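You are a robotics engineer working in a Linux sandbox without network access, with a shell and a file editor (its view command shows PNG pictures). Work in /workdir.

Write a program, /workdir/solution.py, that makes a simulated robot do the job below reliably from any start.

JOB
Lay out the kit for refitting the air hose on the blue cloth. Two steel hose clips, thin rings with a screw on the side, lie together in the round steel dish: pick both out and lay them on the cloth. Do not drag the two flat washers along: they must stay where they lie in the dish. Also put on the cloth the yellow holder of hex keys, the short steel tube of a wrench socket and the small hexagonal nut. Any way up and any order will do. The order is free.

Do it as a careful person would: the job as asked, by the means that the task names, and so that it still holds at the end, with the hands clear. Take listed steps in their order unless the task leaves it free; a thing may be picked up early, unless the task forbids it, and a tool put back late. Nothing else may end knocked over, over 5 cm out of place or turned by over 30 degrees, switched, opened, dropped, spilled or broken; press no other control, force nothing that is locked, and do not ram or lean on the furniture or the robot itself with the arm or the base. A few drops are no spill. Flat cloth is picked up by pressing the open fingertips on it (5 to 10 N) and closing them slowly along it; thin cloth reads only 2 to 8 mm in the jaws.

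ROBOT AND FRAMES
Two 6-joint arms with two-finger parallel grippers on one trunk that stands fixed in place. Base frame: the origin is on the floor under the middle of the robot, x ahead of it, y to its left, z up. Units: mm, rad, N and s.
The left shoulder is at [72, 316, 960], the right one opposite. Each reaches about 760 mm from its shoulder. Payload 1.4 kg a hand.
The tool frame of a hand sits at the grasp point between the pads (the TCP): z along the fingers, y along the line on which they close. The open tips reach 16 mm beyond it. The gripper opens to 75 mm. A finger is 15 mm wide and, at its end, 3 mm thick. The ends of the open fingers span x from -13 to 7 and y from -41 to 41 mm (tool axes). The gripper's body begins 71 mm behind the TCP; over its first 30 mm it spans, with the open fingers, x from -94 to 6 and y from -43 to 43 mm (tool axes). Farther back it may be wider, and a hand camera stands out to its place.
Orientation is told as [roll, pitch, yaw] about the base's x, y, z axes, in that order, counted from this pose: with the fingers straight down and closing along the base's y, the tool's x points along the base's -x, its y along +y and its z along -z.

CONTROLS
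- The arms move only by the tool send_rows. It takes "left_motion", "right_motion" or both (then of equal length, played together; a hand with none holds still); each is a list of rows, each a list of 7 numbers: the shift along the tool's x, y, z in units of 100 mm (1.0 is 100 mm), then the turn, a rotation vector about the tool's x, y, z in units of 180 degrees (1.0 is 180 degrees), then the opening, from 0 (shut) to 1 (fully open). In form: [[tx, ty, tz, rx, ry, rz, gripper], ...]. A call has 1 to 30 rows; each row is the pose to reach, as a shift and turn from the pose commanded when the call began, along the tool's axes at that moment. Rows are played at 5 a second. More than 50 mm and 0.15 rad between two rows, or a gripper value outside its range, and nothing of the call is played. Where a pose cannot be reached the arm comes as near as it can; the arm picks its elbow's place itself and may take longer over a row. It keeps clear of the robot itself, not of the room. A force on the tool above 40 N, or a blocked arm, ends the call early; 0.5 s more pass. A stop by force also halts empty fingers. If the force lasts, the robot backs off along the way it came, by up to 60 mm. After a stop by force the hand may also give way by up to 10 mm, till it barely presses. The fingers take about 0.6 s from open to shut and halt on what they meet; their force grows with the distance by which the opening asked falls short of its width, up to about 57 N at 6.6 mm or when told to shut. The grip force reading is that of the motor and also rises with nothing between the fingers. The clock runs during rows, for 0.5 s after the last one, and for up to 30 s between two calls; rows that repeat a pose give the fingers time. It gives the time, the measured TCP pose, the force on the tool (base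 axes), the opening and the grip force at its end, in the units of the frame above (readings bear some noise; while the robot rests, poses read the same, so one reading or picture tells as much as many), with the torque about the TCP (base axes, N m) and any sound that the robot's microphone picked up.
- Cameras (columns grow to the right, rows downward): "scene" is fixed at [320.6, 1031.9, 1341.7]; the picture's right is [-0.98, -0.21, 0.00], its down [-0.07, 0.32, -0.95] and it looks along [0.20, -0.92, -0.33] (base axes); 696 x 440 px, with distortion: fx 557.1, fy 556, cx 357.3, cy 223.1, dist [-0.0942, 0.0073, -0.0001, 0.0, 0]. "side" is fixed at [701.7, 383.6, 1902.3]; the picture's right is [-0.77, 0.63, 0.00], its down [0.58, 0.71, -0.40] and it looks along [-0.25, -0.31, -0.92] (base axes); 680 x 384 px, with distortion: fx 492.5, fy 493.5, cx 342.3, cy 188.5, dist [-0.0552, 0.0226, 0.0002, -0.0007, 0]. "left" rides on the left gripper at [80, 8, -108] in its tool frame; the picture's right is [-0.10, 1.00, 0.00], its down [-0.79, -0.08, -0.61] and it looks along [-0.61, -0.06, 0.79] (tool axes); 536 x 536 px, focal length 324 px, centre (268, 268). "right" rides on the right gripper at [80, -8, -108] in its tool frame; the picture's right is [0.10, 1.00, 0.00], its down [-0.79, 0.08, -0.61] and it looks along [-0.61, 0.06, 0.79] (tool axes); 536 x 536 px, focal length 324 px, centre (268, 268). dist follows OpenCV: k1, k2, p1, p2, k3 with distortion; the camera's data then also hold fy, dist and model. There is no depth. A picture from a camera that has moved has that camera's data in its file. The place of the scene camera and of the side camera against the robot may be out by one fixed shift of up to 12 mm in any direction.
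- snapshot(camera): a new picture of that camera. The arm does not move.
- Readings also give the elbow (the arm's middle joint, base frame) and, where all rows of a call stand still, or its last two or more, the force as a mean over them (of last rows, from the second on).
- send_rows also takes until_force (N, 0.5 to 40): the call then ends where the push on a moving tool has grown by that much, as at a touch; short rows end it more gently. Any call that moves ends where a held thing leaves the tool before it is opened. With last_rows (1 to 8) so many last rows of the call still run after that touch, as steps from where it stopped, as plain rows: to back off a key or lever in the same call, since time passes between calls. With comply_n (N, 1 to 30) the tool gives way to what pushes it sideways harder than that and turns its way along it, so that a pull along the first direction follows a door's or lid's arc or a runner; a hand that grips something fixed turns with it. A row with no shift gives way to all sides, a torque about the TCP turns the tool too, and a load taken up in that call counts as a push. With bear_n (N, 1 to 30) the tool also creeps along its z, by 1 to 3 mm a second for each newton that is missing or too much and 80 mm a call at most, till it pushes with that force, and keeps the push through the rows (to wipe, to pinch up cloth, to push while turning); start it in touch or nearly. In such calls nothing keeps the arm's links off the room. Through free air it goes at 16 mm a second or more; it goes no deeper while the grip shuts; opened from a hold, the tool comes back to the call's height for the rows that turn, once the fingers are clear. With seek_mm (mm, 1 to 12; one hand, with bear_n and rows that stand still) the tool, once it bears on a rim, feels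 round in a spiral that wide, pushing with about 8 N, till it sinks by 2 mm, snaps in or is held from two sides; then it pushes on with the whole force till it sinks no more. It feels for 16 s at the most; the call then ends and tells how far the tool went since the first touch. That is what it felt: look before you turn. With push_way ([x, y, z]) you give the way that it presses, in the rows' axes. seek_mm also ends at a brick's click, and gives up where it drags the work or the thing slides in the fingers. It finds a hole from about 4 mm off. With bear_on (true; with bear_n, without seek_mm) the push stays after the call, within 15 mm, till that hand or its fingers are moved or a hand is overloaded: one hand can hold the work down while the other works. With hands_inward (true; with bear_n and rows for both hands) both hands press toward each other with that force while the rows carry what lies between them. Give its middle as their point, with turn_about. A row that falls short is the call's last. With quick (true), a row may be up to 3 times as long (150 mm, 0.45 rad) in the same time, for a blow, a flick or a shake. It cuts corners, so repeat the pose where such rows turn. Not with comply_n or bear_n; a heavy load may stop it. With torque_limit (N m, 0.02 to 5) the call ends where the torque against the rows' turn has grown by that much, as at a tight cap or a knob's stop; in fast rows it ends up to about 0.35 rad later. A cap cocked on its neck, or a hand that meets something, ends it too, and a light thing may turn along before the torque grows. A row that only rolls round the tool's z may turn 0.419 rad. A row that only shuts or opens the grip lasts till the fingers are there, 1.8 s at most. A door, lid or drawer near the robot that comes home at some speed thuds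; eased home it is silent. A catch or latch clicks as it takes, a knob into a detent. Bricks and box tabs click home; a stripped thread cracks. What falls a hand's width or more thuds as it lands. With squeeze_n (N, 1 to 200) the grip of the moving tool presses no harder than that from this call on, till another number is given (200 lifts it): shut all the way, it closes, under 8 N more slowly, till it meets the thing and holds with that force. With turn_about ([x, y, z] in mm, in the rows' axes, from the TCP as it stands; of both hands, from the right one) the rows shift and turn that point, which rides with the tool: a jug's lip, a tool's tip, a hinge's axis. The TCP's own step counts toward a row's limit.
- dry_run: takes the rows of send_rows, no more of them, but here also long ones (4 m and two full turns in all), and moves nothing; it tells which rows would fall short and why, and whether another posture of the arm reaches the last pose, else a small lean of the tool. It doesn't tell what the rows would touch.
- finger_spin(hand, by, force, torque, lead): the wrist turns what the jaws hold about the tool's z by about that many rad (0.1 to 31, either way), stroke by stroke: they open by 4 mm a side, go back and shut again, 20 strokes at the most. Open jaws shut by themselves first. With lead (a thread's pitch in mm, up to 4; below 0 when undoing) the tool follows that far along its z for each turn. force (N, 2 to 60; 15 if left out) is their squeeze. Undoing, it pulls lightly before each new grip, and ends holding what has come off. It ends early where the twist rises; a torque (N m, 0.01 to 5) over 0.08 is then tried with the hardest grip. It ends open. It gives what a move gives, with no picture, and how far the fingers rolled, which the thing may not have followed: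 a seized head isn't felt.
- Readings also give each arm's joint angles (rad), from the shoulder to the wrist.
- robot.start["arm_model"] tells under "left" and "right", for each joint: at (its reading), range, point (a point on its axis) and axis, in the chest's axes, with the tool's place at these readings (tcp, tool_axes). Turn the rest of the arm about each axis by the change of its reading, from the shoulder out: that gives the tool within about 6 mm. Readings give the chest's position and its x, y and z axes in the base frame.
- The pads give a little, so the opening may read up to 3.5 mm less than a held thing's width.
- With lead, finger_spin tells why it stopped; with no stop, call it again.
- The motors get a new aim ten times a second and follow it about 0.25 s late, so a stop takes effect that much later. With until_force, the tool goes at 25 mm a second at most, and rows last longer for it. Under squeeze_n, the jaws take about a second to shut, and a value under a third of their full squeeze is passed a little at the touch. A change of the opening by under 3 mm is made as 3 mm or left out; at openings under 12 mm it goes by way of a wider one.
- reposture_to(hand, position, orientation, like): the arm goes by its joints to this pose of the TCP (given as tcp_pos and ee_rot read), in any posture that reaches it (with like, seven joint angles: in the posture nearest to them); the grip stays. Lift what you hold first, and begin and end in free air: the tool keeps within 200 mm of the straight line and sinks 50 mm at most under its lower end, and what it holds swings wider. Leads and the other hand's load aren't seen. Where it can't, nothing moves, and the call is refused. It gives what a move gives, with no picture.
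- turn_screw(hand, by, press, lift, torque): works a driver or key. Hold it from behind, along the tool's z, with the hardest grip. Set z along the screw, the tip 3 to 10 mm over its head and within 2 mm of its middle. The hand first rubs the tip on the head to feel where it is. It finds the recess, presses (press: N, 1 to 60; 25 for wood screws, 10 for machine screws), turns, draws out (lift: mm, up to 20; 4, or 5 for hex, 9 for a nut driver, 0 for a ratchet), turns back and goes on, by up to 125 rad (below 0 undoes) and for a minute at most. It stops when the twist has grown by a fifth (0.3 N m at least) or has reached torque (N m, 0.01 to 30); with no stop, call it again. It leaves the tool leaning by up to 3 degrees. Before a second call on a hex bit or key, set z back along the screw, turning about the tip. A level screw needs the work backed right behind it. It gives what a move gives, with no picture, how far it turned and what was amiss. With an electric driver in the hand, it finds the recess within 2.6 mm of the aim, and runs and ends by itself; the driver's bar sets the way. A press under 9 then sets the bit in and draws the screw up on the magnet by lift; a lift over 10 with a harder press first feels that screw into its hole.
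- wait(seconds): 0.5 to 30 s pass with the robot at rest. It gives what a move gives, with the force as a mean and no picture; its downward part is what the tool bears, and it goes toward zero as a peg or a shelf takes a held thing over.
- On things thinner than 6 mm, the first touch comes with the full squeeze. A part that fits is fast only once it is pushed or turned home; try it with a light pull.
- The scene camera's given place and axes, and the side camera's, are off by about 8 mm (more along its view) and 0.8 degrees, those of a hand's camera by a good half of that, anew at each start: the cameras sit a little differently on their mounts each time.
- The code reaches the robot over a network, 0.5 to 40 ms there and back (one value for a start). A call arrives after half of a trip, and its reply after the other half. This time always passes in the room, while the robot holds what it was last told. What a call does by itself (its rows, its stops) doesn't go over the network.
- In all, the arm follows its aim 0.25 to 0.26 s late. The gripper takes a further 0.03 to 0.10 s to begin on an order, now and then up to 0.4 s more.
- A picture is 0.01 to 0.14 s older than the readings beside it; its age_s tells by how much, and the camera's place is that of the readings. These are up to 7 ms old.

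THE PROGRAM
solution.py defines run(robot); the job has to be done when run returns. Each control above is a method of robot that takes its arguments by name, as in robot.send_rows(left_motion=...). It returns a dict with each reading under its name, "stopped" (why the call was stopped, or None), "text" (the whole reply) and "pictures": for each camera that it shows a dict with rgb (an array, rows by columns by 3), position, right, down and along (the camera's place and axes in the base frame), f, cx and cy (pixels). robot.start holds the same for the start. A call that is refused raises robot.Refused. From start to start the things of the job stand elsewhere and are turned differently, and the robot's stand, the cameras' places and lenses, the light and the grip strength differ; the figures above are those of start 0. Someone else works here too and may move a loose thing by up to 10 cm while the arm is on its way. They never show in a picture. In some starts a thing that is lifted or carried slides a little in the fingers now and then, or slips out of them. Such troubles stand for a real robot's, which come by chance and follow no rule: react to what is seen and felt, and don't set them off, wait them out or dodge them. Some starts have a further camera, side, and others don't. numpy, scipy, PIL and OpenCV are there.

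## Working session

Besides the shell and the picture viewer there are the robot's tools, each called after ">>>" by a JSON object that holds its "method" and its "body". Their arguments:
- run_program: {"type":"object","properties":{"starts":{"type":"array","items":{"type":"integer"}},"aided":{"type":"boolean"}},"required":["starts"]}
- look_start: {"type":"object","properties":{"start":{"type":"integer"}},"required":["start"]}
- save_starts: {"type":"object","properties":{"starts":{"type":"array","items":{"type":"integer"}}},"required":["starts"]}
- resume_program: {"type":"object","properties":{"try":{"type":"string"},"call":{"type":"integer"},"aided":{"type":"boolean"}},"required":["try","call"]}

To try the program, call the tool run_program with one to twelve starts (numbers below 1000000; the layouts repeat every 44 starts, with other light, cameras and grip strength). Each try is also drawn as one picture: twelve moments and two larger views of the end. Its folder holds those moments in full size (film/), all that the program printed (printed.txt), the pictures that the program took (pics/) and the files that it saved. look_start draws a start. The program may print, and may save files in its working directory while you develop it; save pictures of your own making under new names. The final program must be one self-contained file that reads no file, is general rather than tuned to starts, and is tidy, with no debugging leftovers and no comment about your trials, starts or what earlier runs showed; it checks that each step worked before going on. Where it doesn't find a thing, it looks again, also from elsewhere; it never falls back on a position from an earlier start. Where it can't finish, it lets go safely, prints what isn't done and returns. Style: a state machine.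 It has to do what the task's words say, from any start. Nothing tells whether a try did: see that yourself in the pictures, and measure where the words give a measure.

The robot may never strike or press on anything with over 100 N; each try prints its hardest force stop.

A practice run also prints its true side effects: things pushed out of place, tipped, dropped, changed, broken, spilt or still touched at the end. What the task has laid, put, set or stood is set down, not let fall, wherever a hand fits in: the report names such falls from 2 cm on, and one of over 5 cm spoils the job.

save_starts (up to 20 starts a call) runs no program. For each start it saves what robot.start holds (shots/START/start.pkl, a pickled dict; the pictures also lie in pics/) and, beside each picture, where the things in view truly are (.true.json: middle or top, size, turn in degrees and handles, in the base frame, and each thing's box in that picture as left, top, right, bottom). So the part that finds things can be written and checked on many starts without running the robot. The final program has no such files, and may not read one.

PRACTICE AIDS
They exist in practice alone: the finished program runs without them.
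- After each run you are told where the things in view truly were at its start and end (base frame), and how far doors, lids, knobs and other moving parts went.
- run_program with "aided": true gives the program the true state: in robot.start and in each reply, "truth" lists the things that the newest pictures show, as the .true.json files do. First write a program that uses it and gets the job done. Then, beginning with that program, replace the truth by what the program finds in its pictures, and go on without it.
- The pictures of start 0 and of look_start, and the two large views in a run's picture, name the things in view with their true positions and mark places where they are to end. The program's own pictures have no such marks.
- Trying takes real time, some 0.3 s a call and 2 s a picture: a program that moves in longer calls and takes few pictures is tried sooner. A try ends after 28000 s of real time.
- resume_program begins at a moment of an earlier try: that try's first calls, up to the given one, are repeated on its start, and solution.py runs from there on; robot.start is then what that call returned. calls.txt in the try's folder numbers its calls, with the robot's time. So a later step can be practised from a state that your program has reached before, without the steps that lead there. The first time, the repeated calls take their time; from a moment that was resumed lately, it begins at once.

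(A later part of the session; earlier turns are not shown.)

```bash
cd /workdir; cat src/d_cloth.py src/e_shapes.py src/f_things.py src/x_log.py build.py dg.py dz.py
```

```text
CLOTH_SIDE, CLOTH_TOP = 200.0, 2.0
ERROR_SIZES = np.r_[3, 3, 3, rad([1, 1.5, 2, 3, 3, 3])]


def cloth_corners(cloth):
    """Corners of the cloth at [x, y, yaw]."""
    centre = np.array([cloth[0], cloth[1], BENCH_Z + CLOTH_TOP])
    return centre + heading(cloth[2] + rad([45, 135, 225, 315])) * CLOTH_SIDE / np.sqrt(2)


def cloth_margin(cloth, points):
    """How far each set of points stays inside the cloth's edges."""
    local = (points[..., :2] - cloth[:2]) @ turn(UP * cloth[2])[:2, :2]
    return CLOTH_SIDE / 2 - np.abs(local).max((-1, -2))


def cloth_outline(view):
    """The free border (pixels) of the largest light blue patch that could be the cloth, and its bounding rectangle."""
    best, best_area = None, 5000
    for outline, free in view.patches(view.hues[0] > 0.12, 1200):
        points = view.on_plane(outline, BENCH_Z).astype(np.float32)[:, :2].copy()
        centre, size, yaw = cv2.minAreaRect(points)
        area = cv2.contourArea(points)
        if area > best_area and max(size) < 2.2 * CLOTH_SIDE and 380 < centre[0] < 900 and free.sum() > 60:
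            best, best_area = (outline[free][::6], np.r_[centre, rad(yaw)], area * free.mean()**2), area
    return best


def inside_by(view, pixels, corners):
    """How many pixels each of the pixels lies inside the picture of a convex polygon."""
    local = (corners - view.place) @ view.axes
    normals = np.cross(local, np.roll(local, -1, 0))
    normals *= (np.sign(normals @ local.mean(0)) / norm(normals[:, :2]))[:, None]
    return (np.c_[pixels - view.centre, np.full(len(pixels), view.focal)] @ normals.T).min(1)


def robust_fit(misfit, start, prior=lambda x: x, scales=(30, 6, 1.5)):
    """Least squares on misfits in pixels, which heeds the large ones less and less."""
    x = np.array(start, float)
    for scale in scales:
        def residuals(x):
            miss = misfit(x)
            return np.r_[np.sign(miss) * np.sqrt(np.log1p((miss / scale)**2)) * scale / 3, prior(x)]
        x = least_squares(residuals, x, max_nfev=25).x
    return x, np.median(np.abs(misfit(x)))


def calibrate(arms, views):
    """Fits the arms' reading errors so that all views show one flat square cloth. Returns that cloth."""
    seen = [(view, *found) for view in views if (found := cloth_outline(view))]
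    if not seen:
        return None
    first = max(seen, key=lambda s: s[3])[2]
    seen = [(view, pixels) for view, pixels, box, _ in seen if norm(box[:2] - first[:2]) < CLOTH_SIDE]

    def apply(x):
        for k, arm in enumerate(arms):
            arm.errors = x[3 + 9 * k:12 + 9 * k] * ERROR_SIZES
        return first + x[:3] * [40, 40, 0.3]

    def misfit(x):
        corners = cloth_corners(apply(x))
        for view in views:
            view.locate()
        return np.concatenate([inside_by(view, pixels, corners) + 0.5 for view, pixels in seen])

    def prior(x):
        return np.r_[x, np.ravel([view.tip[:2] - view.read_tip[:2] for view in views]) / 12]

    x, miss = robust_fit(misfit, np.zeros(3 + 9 * len(arms)), prior)
    misfit(x)
    return apply(x) if miss < 3 else None


def refit_cloth(view, cloth):
    """The cloth as one more view shows it."""
    found = cloth_outline(view)
    if found is None:
        return cloth
    size = np.array([10, 10, 0.05])
    x, miss = robust_fit(lambda x: inside_by(view, found[0], cloth_corners(cloth + x * size)) + 0.5, np.zeros(3))
    return cloth + x * size if miss < 4 else cloth


def arc(radius, height, count, first=0.0, sweep=2 * np.pi, dark_inside=False):
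    """Edge samples [point, tangent, dark on the left] along a level circle."""
    angles = first + sweep * (np.arange(count) + 0.5) / count
    return np.c_[radius * heading(angles) + UP * height, heading(angles + np.pi / 2), np.full(count, dark_inside)]


def line(a, b, count, dark_inside=False):
    points = a + (b - a) * (np.arange(count)[:, None] + 0.5) / count
    return np.c_[points, np.tile([*(b - a) / norm(b - a), dark_inside], (count, 1))]


def tube(radius, low, high, eye):
    """The edges of an upright cylinder that are seen from the eye."""
    toward = np.arctan2(eye[1], eye[0])
    half = np.arccos(min(1.0, radius / norm(eye[:2])))
    sides = [line(radius * heading(toward + a) + UP * low, radius * heading(toward + a) + UP * high, 10) for a in (-half, half)]
    ends = [arc(radius, z, 20) if open_to_view else arc(radius, z, 10, toward - half, 2 * half)
            for z, open_to_view in ((low, eye[2] < low), (high, eye[2] > high))]
    return np.vstack(sides + ends)


def match(view, edges, axes, places, blur):
    """How well (0 to 1) the picture shows a shape's edges at each of some neighbouring places."""
    middle = places[len(places) // 2]
    samples = edges((view.place - middle) @ axes)
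    points = samples[:, :3] @ axes.T
    ahead = points + 0.1 * samples[:, 3:6] @ axes.T
    normals = (view.project(middle + ahead) - view.project(middle + points)) @ [1j, -1]
    normals /= np.abs(normals) + 1e-9
    weights = np.where(samples[:, 6:] > 0, np.c_[0 * normals, normals], np.c_[normals**2, 0 * normals])
    pixels = view.project(places[:, None] + points)
    found = sample(view.edges(blur), pixels).reshape(len(places), -1) @ weights.view(float).ravel()
    return found / np.maximum(sample(view.clear, pixels).sum(1), 0.7 * len(samples))


def steps(reach, step):
    return np.arange(-round(reach / step), round(reach / step) + 1) * step


def grid(reach, step):
    return np.stack(np.meshgrid(steps(reach, step), steps(reach, step)), -1).reshape(-1, 2)


def search(view, edges, tilt, place, reach, yaws, depth):
    """Best score, place and yaw of a shape seen within reach of a place, and within depth of its height."""
    scale = view.focal / norm(place - view.place)
    rise_per_pixel = (view.place - place)[2] / (scale * norm(edges(view.place - place)[:, :3]).max())
    reach, step = reach * scale, max(1.5, reach * scale / 12)
    while True:
        pixels = view.project(place) + grid(reach, step)
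        places = np.vstack([view.on_plane(pixels, place[2] + rise) for rise in steps(depth, step * rise_per_pixel)])
        blur = 2.5 if step > 2.5 else 1.3 if step > 0.9 else 0.7
        scores = np.array([match(view, edges, turn(UP * yaw) @ tilt, places, blur) for yaw in yaws])
        k, n = np.unravel_index(scores.argmax(), scores.shape)
        if step < 0.4:
            return scores[k, n], places[n], yaws[k]
        if len(yaws) > 1:
            yaws = yaws[k] + (yaws[1] - yaws[0]) * np.array([-0.5, 0, 0.5])
        place, reach, depth, step = places[n], step, min(depth, step * rise_per_pixel), step / 2


STANDING, LYING = np.eye(3), turn([0, np.pi / 2, 0])
ANY_YAW = rad(np.arange(0, 360, 10))
Rest = namedtuple("Rest", "tilt middle yaws")
Wall = namedtuple("Wall", "a b inner outer top")


class Thing:
    """A thing as last seen: its middle, its yaw, the side it rests on and how well the picture matched."""
    name, rests, radius = "", (), 0.0
    sure, reach, depth_error = 0.5, 12.0, 8.0
    opening, held_width, slack, rolls = 0.0, (0.0, 0.0), 4.0, (0.0,)

    def __init__(self, score, place, yaw, rest):
        self.score, self.place, self.yaw, self.rest = score, np.array(place, float), yaw, rest

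    @classmethod
    def find(cls, view, foot, reach, depth=0.0, rests=None):
        """The best match near a point of the surface that the thing would rest on."""
        return max((cls(*search(view, cls.edges, rest.tilt, foot + UP * rest.middle, reach, rest.yaws, depth), rest)
                    for rest in rests or cls.rests), key=lambda thing: thing.score)

    @classmethod
    def hints(cls, view):
        """Pixels near which the thing may be."""
        return view.spots

    @property
    def foot(self):
        return self.place - UP * self.rest.middle

    @property
    def top(self):
        return self.place[2] + self.rest.middle

    @property
    def upright(self):
        return self.rest is self.rests[0]

    def moved(self, shift, spin=0.0):
        return type(self)(self.score, self.place + shift, self.yaw + spin, self.rest)

    def lies_like(self, other):
        return norm(self.place - other.place) < 35

    def walls(self):
        """The room it takes: from inner to outer around the line from a to b, up to top."""
        return [Wall(self.place, self.place, -np.inf, self.radius, self.top)]

    def outline(self):
        """Points all round its foot."""
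        points = np.vstack([end + heading(ANY_YAW[::3]) * wall.outer for wall in self.walls() for end in wall[:2]])
        points[:, 2] = self.foot[2]
        return points

    def grips(self):
        """Ways to take it: the point between the fingers (from its middle), the hand's yaw and a cost."""
        return [(np.zeros(3), self.yaw + yaw, 0.0) for yaw in self.grip_yaws()]

    def gripped(self, hand_yaw):
        """The thing as it lies once the fingers have shut on it."""
        return self


class Nut(Thing):
    name, radius = "hexagonal nut", 10.0
    rests = (Rest(STANDING, 4.0, rad([0, 20, 40])),
             Rest(LYING @ turn(UP * rad(30)), 8.3, rad(np.arange(0, 360, 20))))
    sure, depth_error = 0.48, 14.0
    opening, held_width = 42.0, (4.0, 22.0)

    @staticmethod
    def edges(eye):
        corners = heading(rad(np.arange(0, 420, 60))) * 9.6
        facing = dot(heading(rad(np.arange(30, 390, 60))), eye) > 8 + 0.1 * norm(eye)
        edges = [arc(4, 3.9 * np.sign(eye[2]), 14, dark_inside=eye[2] > 0)]
        for a, b, front, before in zip(corners, corners[1:], facing, np.roll(facing, 1)):
            edges += [line(a + UP * z, b + UP * z, 4) for z in (-3.3, 3.3) if front or z * eye[2] > 0]
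            edges += [line(a - UP * 3.3, a + UP * 3.3, 2)] * bool(front or before)
        return np.vstack(edges)

    def grip_yaws(self):
        return ANY_YAW[::6] if self.upright else ANY_YAW[::9]


class Socket(Thing):
    name, radius = "wrench socket", 14.0
    rests = (Rest(STANDING, 14.0, (0.0,)), Rest(LYING, 9.1, rad(np.arange(0, 360, 15))))
    sure, depth_error = 0.44, 10.0
    opening, held_width = 44.0, (12.0, 32.0)

    @staticmethod
    def edges(eye):
        groove = arc(9.1, -4.1, 8, np.arctan2(eye[1], eye[0]) - 1.2, 2.4)
        mouth = [arc(6.6, 14, 14, dark_inside=True)] if eye[2] > 14 else []
        return np.vstack([tube(9.1, -14.1, 13.4, eye), groove, *mouth])

    def walls(self):
        along = heading(self.yaw) * (0 if self.upright else 7)
        return [Wall(self.place - along, self.place + along, -np.inf, 10.0, self.top)]

    def grip_yaws(self):
        return ANY_YAW if self.upright else ANY_YAW[::9]


class Clip(Thing):
    """Its middle is the ring's, and its yaw points to the screw."""
    name, radius, ring = "hose clip", 29.0, 20.1
    rests = (Rest(STANDING, 6.0, (0.0,)),)
    sure, reach, depth_error = 0.38, 26.0, 6.5
    opening, held_width = 17.0, (-2.0, 14.0)

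    @classmethod
    def edges(cls, eye):
        return np.vstack([arc(cls.ring, 4.5, 44), arc(cls.ring, -5, 30)])

    def find_screw(self, view, walls):
        """Turns the clip toward the strongest contrast beside its ring that other things do not account for."""
        screw = np.array([[x, y, z] for x in (24, 26, 28) for y in range(-8, 11, 3) for z in (-2, 1.5, 5)])
        pixels = view.project(self.place + screw @ turn(np.outer(-ANY_YAW, UP)))
        strength = np.abs(view.slope).astype(np.float32)
        contrast = sample(strength / (strength + 10), pixels)
        behind = np.stack([view.on_plane(pixels, self.foot[2] + height) for height in (0.5, 2.5, 5, 8)], -2)
        contrast = np.where(gap(behind, walls) < 1.5, np.minimum(contrast, np.median(contrast)), contrast)
        self.yaw = ANY_YAW[contrast.mean(1).argmax()]

    def walls(self):
        screw, along = self.place + heading(self.yaw) * 24, heading(self.yaw + np.pi / 2) * 11
        return [Wall(self.place, self.place, self.ring - 1, self.ring + 1, self.top),
                Wall(screw - along, screw + along, -np.inf, 5.0, self.top)]

    def grips(self):
        """The ring's wall is pinched, with one finger inside."""
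        return [(heading(yaw + side) * (self.ring - 1), yaw, 0.0) for yaw in ANY_YAW for side in (-np.pi / 2, np.pi / 2)]


class Washer(Thing):
    name, radius = "washer", 12.0
    rests = (Rest(STANDING, 1.5, (0.0,)),)
    sure = 0.48

    @staticmethod
    def edges(eye):
        return np.vstack([arc(11.8, 1.3, 24), arc(6.2, 1.3, 14)])


class Dish(Thing):
    name, radius, floor_radius, floor_height = "steel dish", 76.0, 62.7, 14.0
    rests = (Rest(STANDING, 21.0, (0.0,)),)
    sure, reach = 0.45, 45.0

    @classmethod
    def edges(cls, eye):
        far_side = np.arctan2(eye[1], eye[0]) + rad(65)
        return np.vstack([arc(74, 20, 72), arc(cls.floor_radius, cls.floor_height - 21, 48, far_side, rad(230))])

    @property
    def floor(self):
        return self.foot + UP * self.floor_height

    def holds(self, place):
        return norm((place - self.place)[:2]) < self.floor_radius

    def floor_points(self):
        return [self.floor + [x, y, 0] for x, y in grid(45, 15) if np.hypot(x, y) < 52]

    def walls(self):
        return [Wall(self.place, self.place, self.floor_radius + 3 * k, self.radius, self.top - 9 * (2 - k)) for k in range(3)]


class Holder(Thing):
    name, radius = "holder of hex keys", 55.0
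    rests = (Rest(STANDING, 14.0, ()), Rest(turn([np.pi / 2, 0, 0]), 18.0, ()))
    sure, reach, depth_error = 0.42, 20.0, 14.0
    opening, held_width, slack = 62.0, (22.0, 54.0), 15.0
    rolls = rad([0, -10, 10, -18, 18, -25, 25, -32, 32])
    corners = np.array([[x, y, z] for x in (-52, 52) for y in (-18, 18) for z in (-13.5, 13.5)])

    @staticmethod
    def yellow(view):
        return view.patches(view.hues[1] > 0.16, 30)

    @classmethod
    def hints(cls, view):
        return [outline.mean(0) for outline, _ in cls.yellow(view) if len(outline) > 60]

    @classmethod
    def find(cls, view, foot, reach, depth=0.0, rests=None):
        """Fits a box to the yellow near that point: both must reach equally far in every direction of the picture."""
        patches = [(outline, free) for outline, free in cls.yellow(view)
                   if norm(view.on_plane(outline.mean(0), foot[2] + 14) - foot) < reach + cls.radius]
        if not patches:
            return cls(0.0, foot, 0.0, cls.rests[0])
        pixels, free = (np.concatenate(part) for part in zip(*patches))
        ways = heading(ANY_YAW)[:, :2].T
        extent = (pixels @ ways).max(0)
        whole = ~((pixels[~free] @ ways) > extent - 3).any(0)

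        def fitted(rest, yaw):
            def holder(x):
                place = view.on_plane(pixels.mean(0), foot[2] + rest.middle + x[3] * depth) + [x[0], x[1], 0]
                return cls(0.0, place, x[2], rest)

            def misfit(x):
                box = holder(x).place + cls.corners @ (turn(UP * x[2]) @ rest.tilt).T
                beyond = (view.project(box) @ ways).max(0) - extent - 0.5
                return np.where(whole, beyond, np.minimum(beyond, 0))

            x = least_squares(lambda x: np.r_[misfit(x), 3 * x[3]], [0, 0, yaw, 0], loss="soft_l1", max_nfev=30).x
            found = holder(x)
            miss = np.abs(misfit(x)).mean() * norm(found.place - view.place) / view.focal
            found.score = min(1.0, whole.mean() / 0.6) / (1 + miss / 2)
            return found

        return max((fitted(rest, yaw) for rest in rests or cls.rests for yaw in rad([0, 45, 90, 135])),
                   key=lambda thing: thing.score + 0.08 * thing.upright)

    def lies_like(self, other):
        return super().lies_like(other) and abs(np.sin(self.yaw - other.yaw)) < 0.25

    def walls(self):
        along = heading(self.yaw) * 40
        return [Wall(self.place - along, self.place + along, -np.inf, 18.5 if self.upright else 15.0, self.top)]

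    def grips(self):
        return [(heading(self.yaw) * along, self.yaw + half + rad(skew), (along / 14)**2 + (skew / 10)**2)
                for along in steps(30, 10) for half in (0, np.pi) for skew in steps(21, 7)]

    def gripped(self, hand_yaw):
        return self.moved(0.0, hand_yaw - self.yaw)


import pickle, time, traceback
class Logged:
    def __init__(s, robot):
        s.r = robot; s.start = robot.start; s.Refused = robot.Refused; s.log = []; s.tag = 'start'; s.last = {}; s.job = None; s.note('start', {}, robot.start)
    def note(s, name, kw, rep):
        d = {k: v for k, v in rep.items() if k not in ('text', 'pictures')}
        if name != 'snapshot': s.last = dict(d); s.last.pop('truth', None)
        d = {**s.last, **d}
        d['pictures'] = {c: {**p, 'rgb': cv2.imencode('.png', p['rgb'])[1]} for c, p in rep.get('pictures', {}).items()} if name != 'start' else {}
        d['call'] = name; d['kw'] = kw; d['tag'] = s.tag; d['text'] = rep.get('text', '')[:400]
        if s.job and s.job.target is not None: d['target'] = (type(s.job.target).__name__, s.job.target.foot, s.job.target.yaw, s.job.dish and s.job.dish.foot)
        if s.job: d['cal'] = {a.side: (a.errors.copy(), a.camera_shift.copy(), a.white.copy()) for a in s.job.arms}
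        s.log.append(d)
    def __getattr__(s, name):
        f = getattr(s.r, name)
        def g(**kw):
            rep = f(**kw); s.note(name, kw, rep); return rep
        return g
_LOG = []; _R = [None]
np.set_printoptions(precision=1, suppress=True, linewidth=200)
def _say(*a): _LOG.append(f'[{len(_R[0].log)-1}] ' + ' '.join(str(x) for x in a))
def _t(t): return 'None' if t is None else f'{type(t).__name__} s{t.score:.2f} {t.foot} y{np.degrees(t.yaw):.0f}' + ('' if t.upright else ' LYING')
def _p(p): return np.r_[p[:3], np.degrees(p[3:])]
def _wrap(cls, name, after):
    f = getattr(cls, name)
    def g(self, *a, **k):
        r = f(self, *a, **k); after(self, r, *a, **k); return r
    g.__name__ = name; setattr(cls, name, g)
def _state(name):
    f = getattr(Job, name)
    def g(self):
        _R[0].tag = name; _say('==', name, self.item.kind.__name__ if self.item else '', self.arm.side if self.arm else '', f't={_R[0].last.get("t")}')
        r = f(self)
        if name == 'prepare' and self.plan: _say('   plan', round(self.plan.cost, 1), 'grip', self.plan.grip.offset, np.degrees(self.plan.grip[1:]), 'spot', _p(self.plan.spot))
        if name == 'find_cloth': _say('   cloth', self.cloth, [(a.errors[:3], np.degrees(a.errors[3:]), a.camera_shift) for a in self.arms])
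        if name in ('grip', 'lift', 'carry', 'set_down'): _say('   width', self.arm.width, 'pose', _p(self.arm.pose), 'stopped', self.arm.stopped)
        if name == 'check_cloth': _say('   cloth', self.cloth, [round(cloth_margin(self.cloth, i.seen.outline())) for i in self.items if i.seen])
        return r
    g.__name__ = name; setattr(Job, name, g)
for _n in STATES: _state(_n)
_last = [None]
def _found(cls):
    f = cls.__dict__['find'].__func__
    def g(c, *a, **k): _last[0] = f(c, *a, **k); return _last[0]
    cls.find = classmethod(g)
_found(Thing); _found(Holder)
_wrap(Job, 'track', lambda s, r, *a: _say('   track', r, _t(_last[0]), 'miss', (grip_pose(s.arm, s.target, s.plan.grip) - s.arm.pose)[:3] @ turn(UP * s.plan.grip.yaw)))
_wrap(Job, 'recognise', lambda s, r, *a, **k: _say('   recognise', r, _t(_last[0])))
_wrap(Job, 'sightings', lambda s, r, *a, **k: _say('   sightings', '; '.join(_t(t) for t in r[:4])))
_wrap(Job, 'inspect_dish', lambda s, r, *a, **k: _say('   dish', bool(r), _t(s.dish)))
_wrap(Job, 'lift', lambda s, r: _say('   in hand', _t(_last[0])) if s.item.kind is Clip else None)
_wrap(Arm, 'feel_down', lambda s, r, place, **k: _say('   feel', r, 'at', s.pose[:3] - place[:3]))
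_wrap(Job, 'descend', lambda s, r: _say('   after touch miss', (s.grip_pose() - s.arm.pose)[:3] @ turn(UP * s.plan.grip.yaw)))
def _played(s, r, *a, **k):
    _R[0].log[-1].update(pose=s.pose, aim=s.aim, side=s.side)
    if not r: _say('   STOP', s.stopped)
_wrap(Arm, 'play', _played)
_wrap(Job, '__init__', lambda s, r, robot: setattr(robot, 'job', s))
_run = run
def run(robot):
    _R[0] = robot = Logged(robot); del _LOG[:]; t0 = time.process_time()
    try: _run(robot)
    except Exception: _say(traceback.format_exc()); print(traceback.format_exc()[-600:])
    finally:
        _say('cpu', time.process_time() - t0)
        pickle.dump(robot.log, open('log.pkl', 'wb')); open('trace.txt', 'w').write('\n'.join(_LOG) + '\n')
import sys,re
s=''.join(open(f'src/{f}.py').read() for f in ['a_core','b_arm','c_view','d_cloth','e_shapes','f_things','g_plan','h_job'])
if 'final' not in sys.argv:
    st=re.findall(r'    def (\w+)\(self\):',s[s.index('    # The states'):])
    s+='\nSTATES = %r\n'%[x for x in st if x!='holding']+open('src/x_log.py').read()
open('solution.py','w').write(s); compile(s,'solution.py','exec'); print(len(s.splitlines()),'lines')
from ds import *
def views(f):
    L=pickle.load(open(f+'/log.pkl','rb')); r=Fake(); r.start=L[0]; V={}
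    for i,l in enumerate(L):
        for h,p in l['pictures'].items():
            if h not in('left','right'): continue
            a=Arm(r,h); a.reading=l; a.errors,a.camera_shift,a.white=l['cal'][h]
            v=View(a,{**p,'rgb':cv2.imdecode(p['rgb'],1)}); v.tag=l['tag']; v.truth=l.get('truth',[]); v.i=i; v.run=f; V[i]=v
    return V,L
def lab(im,t):
    im=im.copy(); cv2.putText(im,str(t),(4,16),0,0.55,(255,255,0),2); return im
if __name__=='__main__':
    f=sys.argv[1] if '/' in sys.argv[1] else 'runs/'+sys.argv[1]
    V,L=views(f); ids=[int(x) for x in sys.argv[2:]]
    montage([lab(V[i].rgb[:400,60:500],i) for i in ids],4 if len(ids)>4 else len(ids),'mine/m.png',0.85 if len(ids)>3 else 1.2)
from dg import *
L=pickle.load(open('runs/'+sys.argv[1]+'/log.pkl','rb'))
for i in range(int(sys.argv[2]),int(sys.argv[3])+1):
    l=L[i]
    if 'pose' in l: print(i,l['tag'][:8],'pose',l['pose'][:3],np.degrees(l['pose'][3:]),'aim-pose',(l['aim']-l['pose'])[:3],np.degrees((l['aim']-l['pose'])[3:]),'F',np.array(l[l['side']+'_contact_force']),'w',l[l['side']+'_grip_width'],l['stopped'] or '')
    else: print(i,l['call'])
```

```bash
cd /workdir; ls runs/012_start25; cat runs/012_start25/trace.txt | cut -c1-190
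```

```text
calls.txt
film
film.png
log.pkl
pics
printed.txt
solution.py
trace.txt
[0] == start   t=0.0
[4] == find_cloth   t=8.0
[38]    cloth [ 602.5 -103.     0.1] [(array([-3.3,  2.2,  1.8]), array([ 0.4,  0.9, -1. , -0.8,  1.4,  1.5]), array([-6.4,  0.2,  7.8])), (array([1.7, 0.5, 1.6]), array([-0.1,  0.5, -0.3,  
[38] == find_dish  left t=51.2
[38]    sightings Dish s0.67 [554.6 103.3 880. ] y0; Dish s0.48 [ 769.9 -329.7  880. ] y0; Dish s0.46 [746.6 360.3 880. ] y0; Dish s0.40 [ 841.8 -122.7  880. ] y0
[40]    sightings Washer s0.71 [512.7  91.5 894. ] y0; Washer s0.70 [591.5 100.9 894. ] y0; Washer s0.51 [560.6 118.2 894. ] y0; Washer s0.37 [557.5  82.9 894. ] y0
[40]    dish True Dish s0.70 [553.5 100.9 880. ] y0
[40]    sightings Clip s0.66 [556.1 123.5 894. ] y0; Clip s0.49 [555.5  81.1 894. ] y0; Clip s0.40 [512.2  82.3 894. ] y0; Clip s0.25 [591.7 109.  894. ] y0
[40] == choose  left t=58.7
[40] == search Holder left t=58.7
[40]    sightings Holder s0.74 [ 491.7 -318.2  880. ] y27
[40] == search Holder left t=58.7
[43]    recognise True Holder s0.71 [ 493.3 -313.8  880. ] y206
[43] == choose Holder right t=65.5
[43] == search Clip right t=65.5
[45]    sightings Washer s0.52 [588.5  98.4 900.1] y0; Washer s0.35 [550.9 127.5 900.1] y0; Washer s0.32 [565.3 139.8 900.1] y0; Washer s0.32 [529.2  75.6 900.1] y0
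[45]    dish True Dish s0.61 [549.6  99.3 886.1] y0
[45]    recognise True Clip s0.51 [552.3 119.2 900.1] y180
[45] == choose Clip right t=69.0
[45] == search Clip right t=69.0
[47]    sightings Washer s0.53 [588.7  98.2 900.6] y0; Washer s0.37 [575.2 136.6 900.6] y0; Washer s0.36 [554.6 127.1 900.6] y0; Washer s0.35 [557.4  74.6 900.6] y0
[47]    dish True Dish s0.62 [549.6  98.9 886.6] y0
[47]    recognise True Clip s0.50 [550.6  77.  900.6] y200
[47] == choose Clip right t=70.2
[47] == search Socket right t=70.2
[47]    sightings Socket s0.76 [411.8  32.3 880. ] y0; Socket s0.47 [694.5 370.7 880. ] y0; Socket s0.42 [ 289.8 -539.2  880. ] y0; Socket s0.33 [ 611.  -103.9  882. ] y0
[47] == search Socket right t=70.2
[49]    recognise False Socket s0.40 [411.   34.6 880. ] y0
[49] == choose Socket right t=74.4
[49] == search Socket right t=74.4
[52]    recognise False Socket s0.31 [694.  374.8 880. ] y0
[52] == choose Socket left t=82.4
[52] == search Socket left t=82.4
[55]    recognise False Socket s0.25 [ 281.5 -546.7  880. ] y0
[55] == choose Socket right t=87.6
[55] == search Socket right t=87.6
[81]    sightings Socket s0.66 [412.5  34.3 880. ] y0; Socket s0.50 [277.7 413.5 880. ] y169 LYING; Socket s0.44 [ 301.1 -434.1  880. ] y0; Socket s0.47 [279.8 633.4 880. ] y0
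[81] == search Socket right t=118.0
[83]    recognise False Socket s0.36 [409.8  34.2 880. ] y0
[83] == choose Socket right t=135.4
[83] == search Socket right t=135.4
[86]    recognise False Socket s0.27 [279.3 407.2 880. ] y88 LYING
[86] == choose Socket left t=141.4
[86] == search Socket left t=141.4
[89]    recognise False Socket s0.19 [ 327.2 -437.3  880. ] y270 LYING
[89] == choose Socket right t=144.7
[89] == search Socket right t=144.7
[115]    sightings Socket s0.68 [409.5  30.5 880. ] y0; Socket s0.49 [316.4 701.3 880. ] y266 LYING; Socket s0.44 [659. 374. 880.] y229 LYING; Socket s0.43 [307.4  13.  880. ] y-4 LYING
[115] == search Socket right t=175.6
[117]    recognise False Socket s0.42 [410.1  34.8 880. ] y0
[117] == choose Socket right t=195.2
[117] == search Socket right t=195.2
[120]    recognise False Socket s0.25 [330.6 704.7 880. ] y88 LYING
[120] == choose Socket left t=202.0
[120] == search Socket left t=202.0
[122]    recognise False Socket s0.35 [694.7 374.4 880. ] y0
[122] == choose Socket left t=205.9
[122] == search Socket left t=205.9
[147]    sightings Socket s0.71 [412.9  37.5 880. ] y0; Socket s0.47 [ 768.  -564.3  880. ] y300 LYING; Socket s0.45 [ 283.4 -535.3  880. ] y26 LYING; Socket s0.37 [556.9 -61.5 882. ] y94 LY
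[147] == search Socket right t=236.0
[149]    recognise False Socket s0.35 [413.1  37.  880. ] y52 LYING
[149] == choose Socket right t=255.3
[149] == search Socket right t=255.3
[151]    recognise False Socket s0.42 [ 793.8 -556.1  880. ] y317 LYING
[151] == choose Socket right t=260.2
[151] == search Socket right t=260.2
[153]    recognise False Socket s0.39 [ 276.9 -551.9  880. ] y32 LYING
[153] == choose Socket right t=263.6
[153] == search Socket right t=263.6
[179]    sightings Socket s0.67 [412.5  34.8 880. ] y0; Socket s0.53 [278.9 414.8 880. ] y169 LYING; Socket s0.43 [ 301.4 -436.7  880. ] y0; Socket s0.43 [299.7 135.9 880. ] y90 LYING
[179] == search Socket right t=294.0
[181]    recognise False Socket s0.37 [409.8  34.5 880. ] y0
[181] == choose Socket right t=311.8
[181] == search Socket right t=311.8
[184]    recognise False Socket s0.27 [282.7 405.3 880. ] y90 LYING
[184] == choose Socket left t=317.9
[184] == search Socket left t=317.9
[187]    recognise False Socket s0.19 [ 299.  -421.2  880. ] y118 LYING
[187] == choose Socket right t=320.9
[187] == search Socket right t=320.9
[187] == choose Socket right t=320.9
[187] == search Nut right t=320.9
[187]    sightings Nut s0.64 [477.6 217.4 880. ] y20; Nut s0.51 [486.1 227.5 880. ] y30; Nut s0.44 [563.7 -59.2 882. ] y5; Nut s0.41 [ 548.5 -158.8  882. ] y10
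[187] == search Nut right t=320.9
[190]    recognise True Nut s0.69 [477.5 220.1 880. ] y22
[190] == choose Nut left t=328.6
[191] == prepare Holder right t=332.6
[193]    recognise True Holder s0.71 [ 493.1 -313.8  880. ] y26
[193]    plan 2.7 grip [0. 0. 0.] [26. 29.  0.] spot [ 587.4 -154.7  882.    15.4   29.     0. ]
[193] == approach Holder right t=335.3
[195]    track True Holder s0.86 [ 495.1 -315.   878.8] y206 miss [ 28.6  -3.2 -91.3]
[195] == hover Holder right t=337.8
[197]    track True Holder s0.91 [ 494.4 -312.8  878.7] y27 miss [ -0.2   3.2 -51. ]
[197] == descend Holder right t=339.9
[212]    feel True at [ 0.9 -0.1  0.1]
[212]    after touch miss [-0.9  0.5  0. ]
[212] == grip Holder right t=351.1
[213]    width 35.5 pose [ 491.6 -313.2  880.9   26.3   29.9    0.1] stopped None
[213] == lift Holder right t=352.6
[214]    width 35.5 pose [ 481.8 -313.3  894.6   26.    27.     1.4] stopped None
[214] == carry Holder right t=354.4
[215]    width 35.5 pose [ 583.1 -157.4  921.8   15.8   27.6    0. ] stopped None
[215] == set_down Holder right t=358.7
[224]    feel True at [1.7 0.3 0.8]
[224]    width 35.5 pose [ 589.1 -154.4  885.3   15.6   27.6   -0.1] stopped None
[224] == let_go Holder right t=365.6
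[227] == check_cloth Holder right t=370.0
[229]    cloth [ 603.2 -101.7    0.1] [-146, -104, -243]
[229] == choose Holder right t=371.2
[229] == search Holder right t=371.2
[231]    recognise True Holder s0.59 [ 591.1 -154.9  882. ] y195
[231] == choose Holder right t=372.4
[232] == prepare Clip left t=376.6
[234]    sightings Washer s0.74 [590.2  98.  894.3] y0; Washer s0.66 [511.3  89.2 894.3] y0; Washer s0.50 [559.6 116.3 894.3] y0; Washer s0.38 [529.8 116.6 894.3] y0
[234]    dish True Dish s0.72 [551.5  99.  880.3] y0
[234]    recognise True Clip s0.58 [555.3 120.9 894.3] y180
[234]    plan 9.9 grip [-3.3 18.8  0. ] [10. 41.  0.] spot [556.3 -36.2 882.  -19.1  41.    0. ]
[234] == approach Clip left t=380.3
[236]    track True Clip s0.57 [556.2 121.4 893.4] y0 miss [ 36.2   0.  -81.9]
[236] == hover Clip left t=383.0
[238]    track True Clip s0.58 [560.7 123.8 890.7] y0 miss [  7.3  -0.6 -48.9]
[238] == descend Clip left t=385.2
[253]    feel True at [ 3.8 -0.7 -0.1]
[253]    after touch miss [-3.5  1.3  0. ]
[253] == grip Clip left t=396.5
[254]    width 3.4 pose [560.  142.6 893.1  10.3  42.7  -0.4] stopped None
[254] == lift Clip left t=398.0
[256]    width 3.4 pose [552.2 145.4 907.9  10.2  40.2   1.1] stopped None
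[256]    in hand Clip s0.44 [566.3 120.7 902.4] y0
[256] == carry Clip left t=399.8
[257]    STOP stopped in row 22 (left hand): the held thing left the tool; the commanded pose is now the measured one
[257]    width 0.0 pose [453.   30.8 929.5  -8.3  41.8  -0.4] stopped stopped in row 22 (left hand): the held thing left the tool; the commanded pose is now the measured one
[257] == put_back Clip left t=405.3
[272]    feel True at [ 4.2 -3.7 -0.8]
[272] == let_go Clip left t=416.6
[275] == check_cloth Clip left t=421.2
[277]    recognise True Holder s0.57 [ 594.2 -154.3  882. ] y13
[277]    cloth [ 605.  -100.4    0.1] [24, -103, -242]
[277] == choose Clip left t=423.0
[277] == search Clip left t=423.0
[279]    recognise False Clip s0.09 [437.   12.2 880. ] y0
[279] == choose Clip left t=424.6
[279] == search Clip left t=424.6
[281]    sightings Clip s0.31 [648.9  54.  880. ] y0; Clip s0.24 [560.9 -60.1 882. ] y0; Clip s0.30 [517.7  67.2 894.3] y0; Clip s0.27 [645.9 117.9 880. ] y0
[283]    sightings Washer s0.74 [514.6  90.5 891. ] y0; Washer s0.67 [594.9  99.6 891. ] y0; Washer s0.39 [558.3  72.9 891. ] y0; Washer s0.36 [521.   61.6 891. ] y0
[283]    dish True Dish s0.71 [555.8  98.3 877. ] y0
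[283]    sightings 
[283] == search Clip left t=428.5
[285]    recognise False Clip s0.17 [658.8  71.3 880. ] y0
[285] == choose Clip left t=430.3
[285] == search Clip left t=430.3
[287]    sightings Washer s0.71 [591.  100.9 894.6] y0; Washer s0.67 [512.6  91.6 894.6] y0; Washer s0.39 [555.3  74.8 894.6] y0; Washer s0.32 [520.3  62.8 894.6] y0
[287]    dish True Dish s0.72 [552.4 101.4 880.6] y0
[287]    recognise False Clip s0.38 [515.7  78.1 894.6] y0
[287] == choose Clip left t=431.7
[287] == search Clip left t=431.7
[289]    recognise False Clip s0.14 [562.9 -56.7 882. ] y0
[289] == choose Clip left t=433.7
[289] == search Clip left t=433.7
[293]    sightings Clip s0.43 [630.4 174.1 880. ] y0; Clip s0.43 [494.4  76.3 894.6] y0; Clip s0.40 [625.7 101.7 894.6] y0; Clip s0.27 [410.1  25.9 880. ] y0
[295]    sightings Washer s0.68 [591.1 100.  893.4] y0; Washer s0.67 [512.7  91.1 893.4] y0; Washer s0.37 [555.2  74.  893.4] y0; Washer s0.34 [519.7  63.4 893.4] y0
[295]    dish True Dish s0.70 [552.8 101.  879.4] y0
[295]    sightings 
[295] == search Clip left t=441.9
[297]    recognise False Clip s0.08 [641.4 162.1 880. ] y0
[297] == choose Clip left t=443.7
[297] == search Clip left t=443.7
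[299]    recognise False Clip s0.35 [523.1  69.2 880. ] y0
[299] == choose Clip left t=445.7
[299] == search Clip left t=445.7
[301]    recognise False Clip s0.26 [597.9  94.6 880. ] y0
[301] == choose Clip left t=447.4
[301] == search Clip left t=447.4
[326]    sightings Clip s0.47 [ 639.5 -173.   882. ] y0; Clip s0.57 [ 747.2 -494.   880. ] y0; Clip s0.49 [737.8 394.7 880. ] y0; Clip s0.36 [651.9 379.1 880. ] y0
[328]    sightings Washer s0.62 [589.   98.5 899.9] y0; Washer s0.34 [534.1  72.2 899.9] y0; Washer s0.33 [557.9  75.3 899.9] y0; Washer s0.30 [549.2  85.3 899.9] y0
[328]    dish True Dish s0.62 [549.8  99.2 885.9] y0
[328]    sightings Clip s0.25 [544.8 124.3 899.9] y0
[328] == search Clip right t=486.3
[330]    recognise False Clip s0.34 [ 735.5 -509.7  880. ] y0
[330] == choose Clip right t=491.1
[330] == search Clip right t=491.1
[333]    recognise True Clip s0.43 [778.8 384.  880. ] y160
[333] == choose Clip left t=498.1
[333] == prepare Clip left t=498.1
[335]    sightings Washer s0.76 [593.8  97.5 890.8] y0; Washer s0.68 [513.7  88.8 890.8] y0; Washer s0.39 [557.   70.9 890.8] y0; Washer s0.31 [525.9  59.5 890.8] y0
[335]    dish True Dish s0.72 [554.9  96.6 876.8] y0
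[335]    recognise True Clip s0.57 [558.2  78.5 890.8] y180
[335]    plan 8.6 grip [ 6.5 17.9  0. ] [340.  41.   0.] spot [557.9 -35.  882.  -18.9  41.    0. ]
[335] == approach Clip left t=501.5
[337]    track True Clip s0.51 [556.2  80.4 894.7] y0 miss [ 33.8   0.7 -76.9]
[337] == hover Clip left t=503.3
[339]    track True Clip s0.45 [558.4  81.2 893. ] y0 miss [  5.6   2.9 -47.1]
[339] == descend Clip left t=505.5
[355]    feel True at [ 2.7 -1.2 -1.8]
[355]    after touch miss [-0.2 -0.3  0. ]
[355] == grip Clip left t=517.6
[356]    width 1.9 pose [567.   97.4 893.9 -20.1  42.7  -0.1] stopped None
[356] == lift Clip left t=519.1
[358]    width 1.9 pose [558.9 100.6 909.4 -20.2  39.5   0. ] stopped None
[358]    in hand Clip s0.37 [551.5  78.6 906. ] y0
[358] == carry Clip left t=520.9
[359]    width 1.9 pose [556.2 -34.1 927.6 -19.3  41.   -0.1] stopped None
[359] == set_down Clip left t=525.7
[373]    feel True at [ 3.5 -2.9 -2.2]
[373]    width 1.8 pose [561.4 -37.9 882.3 -19.3  42.4  -0.5] stopped None
[373] == let_go Clip left t=536.1
[376] == check_cloth Clip left t=540.9
[378]    recognise True Holder s0.67 [ 595.  -155.4  882. ] y192
[378]    cloth [ 606.1 -101.4    0.1] [25, -389, -244]
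[378] == choose Clip left t=542.3
[378] == search Clip left t=542.3
[380]    recognise True Clip s0.70 [553.2 -52.6 882. ] y190
[380] == choose Clip left t=543.4
[380] == prepare Nut left t=543.4
[382]    recognise True Nut s0.66 [478.  221.7 880. ] y22
[382]    plan 11.7 grip [0. 0. 0.] [322.5  47.    0. ] spot [ 537.7 -119.1  882.   -41.3   47.     0. ]
[382] == approach Nut left t=546.6
[384]    track True Nut s0.68 [475.2 226.6 884.9] y20 miss [ 34.2   3.2 -75.4]
[384] == hover Nut left t=549.5
[386]    track True Nut s0.70 [476.1 223.7 882.7] y20 miss [  4.3  -1.2 -47.4]
[386] == descend Nut left t=551.4
[403]    feel True at [-0.2 -0.6 -5.1]
[404]    after touch miss [ 11.1   1.4 -22.6]
[404] == hover Nut left t=565.9
[406]    track True Nut s0.60 [482.5 217.7 877.6] y22 miss [  0.4  -0.1 -41.4]
[406] == descend Nut left t=567.0
[421]    feel True at [-0.2 -0.7 -0.2]
[421]    after touch miss [0.2 0.6 0. ]
[421] == grip Nut left t=578.3
[422]    width 15.0 pose [482.9 216.  879.8 -38.   47.9  -0.1] stopped None
[422] == lift Nut left t=580.0
[423]    width 15.0 pose [478.9 217.7 900.3 -37.8  46.3  -0.7] stopped None
[423] == carry Nut left t=581.8
[425]    width 15.0 pose [ 537.5 -117.6  923.3  -41.1   47.3   -0.1] stopped None
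[425] == set_down Nut left t=589.9
[437]    feel True at [ 1.8 -2.3 -0.9]
[437]    width 15.0 pose [ 539.4 -121.4  883.6  -41.2   48.2   -0.1] stopped None
[437] == let_go Nut left t=598.8
[440] == check_cloth Nut left t=603.4
[442]    recognise True Holder s0.69 [ 593.8 -156.3  882. ] y15
[442]    recognise True Clip s0.68 [541.8 -63.1 882. ] y190
[442]    cloth [ 598.7 -106.1    0.2] [27, -371, 24]
[442] == choose Nut left t=604.6
[442] == search Nut left t=604.6
[445]    recognise True Nut s0.64 [ 525.8 -128.6  882. ] y25
[445] == choose Nut right t=613.2
[445] == finish Nut right t=613.2
[447]    sightings Washer s0.66 [588.2  97.7 899.9] y0; Washer s0.31 [525.2  48.1 899.9] y0
[447]    dish True Dish s0.64 [549.7  98.9 885.9] y0
[448] cpu 86.023157776
```

```bash
cd /workdir; python3 dg.py 012_start25 49 83 117 256 279 281 333 447; cat runs/012_start25/calls.txt | sed -n 255,262p | cut -c1-300
```

```text
255 399.8 s send_rows
256 399.8 s snapshot
257 405.3 s send_rows
258 406.1 s send_rows
259 406.8 s send_rows
260 407.6 s send_rows
261 408.3 s send_rows
262 409.1 s send_rows
```

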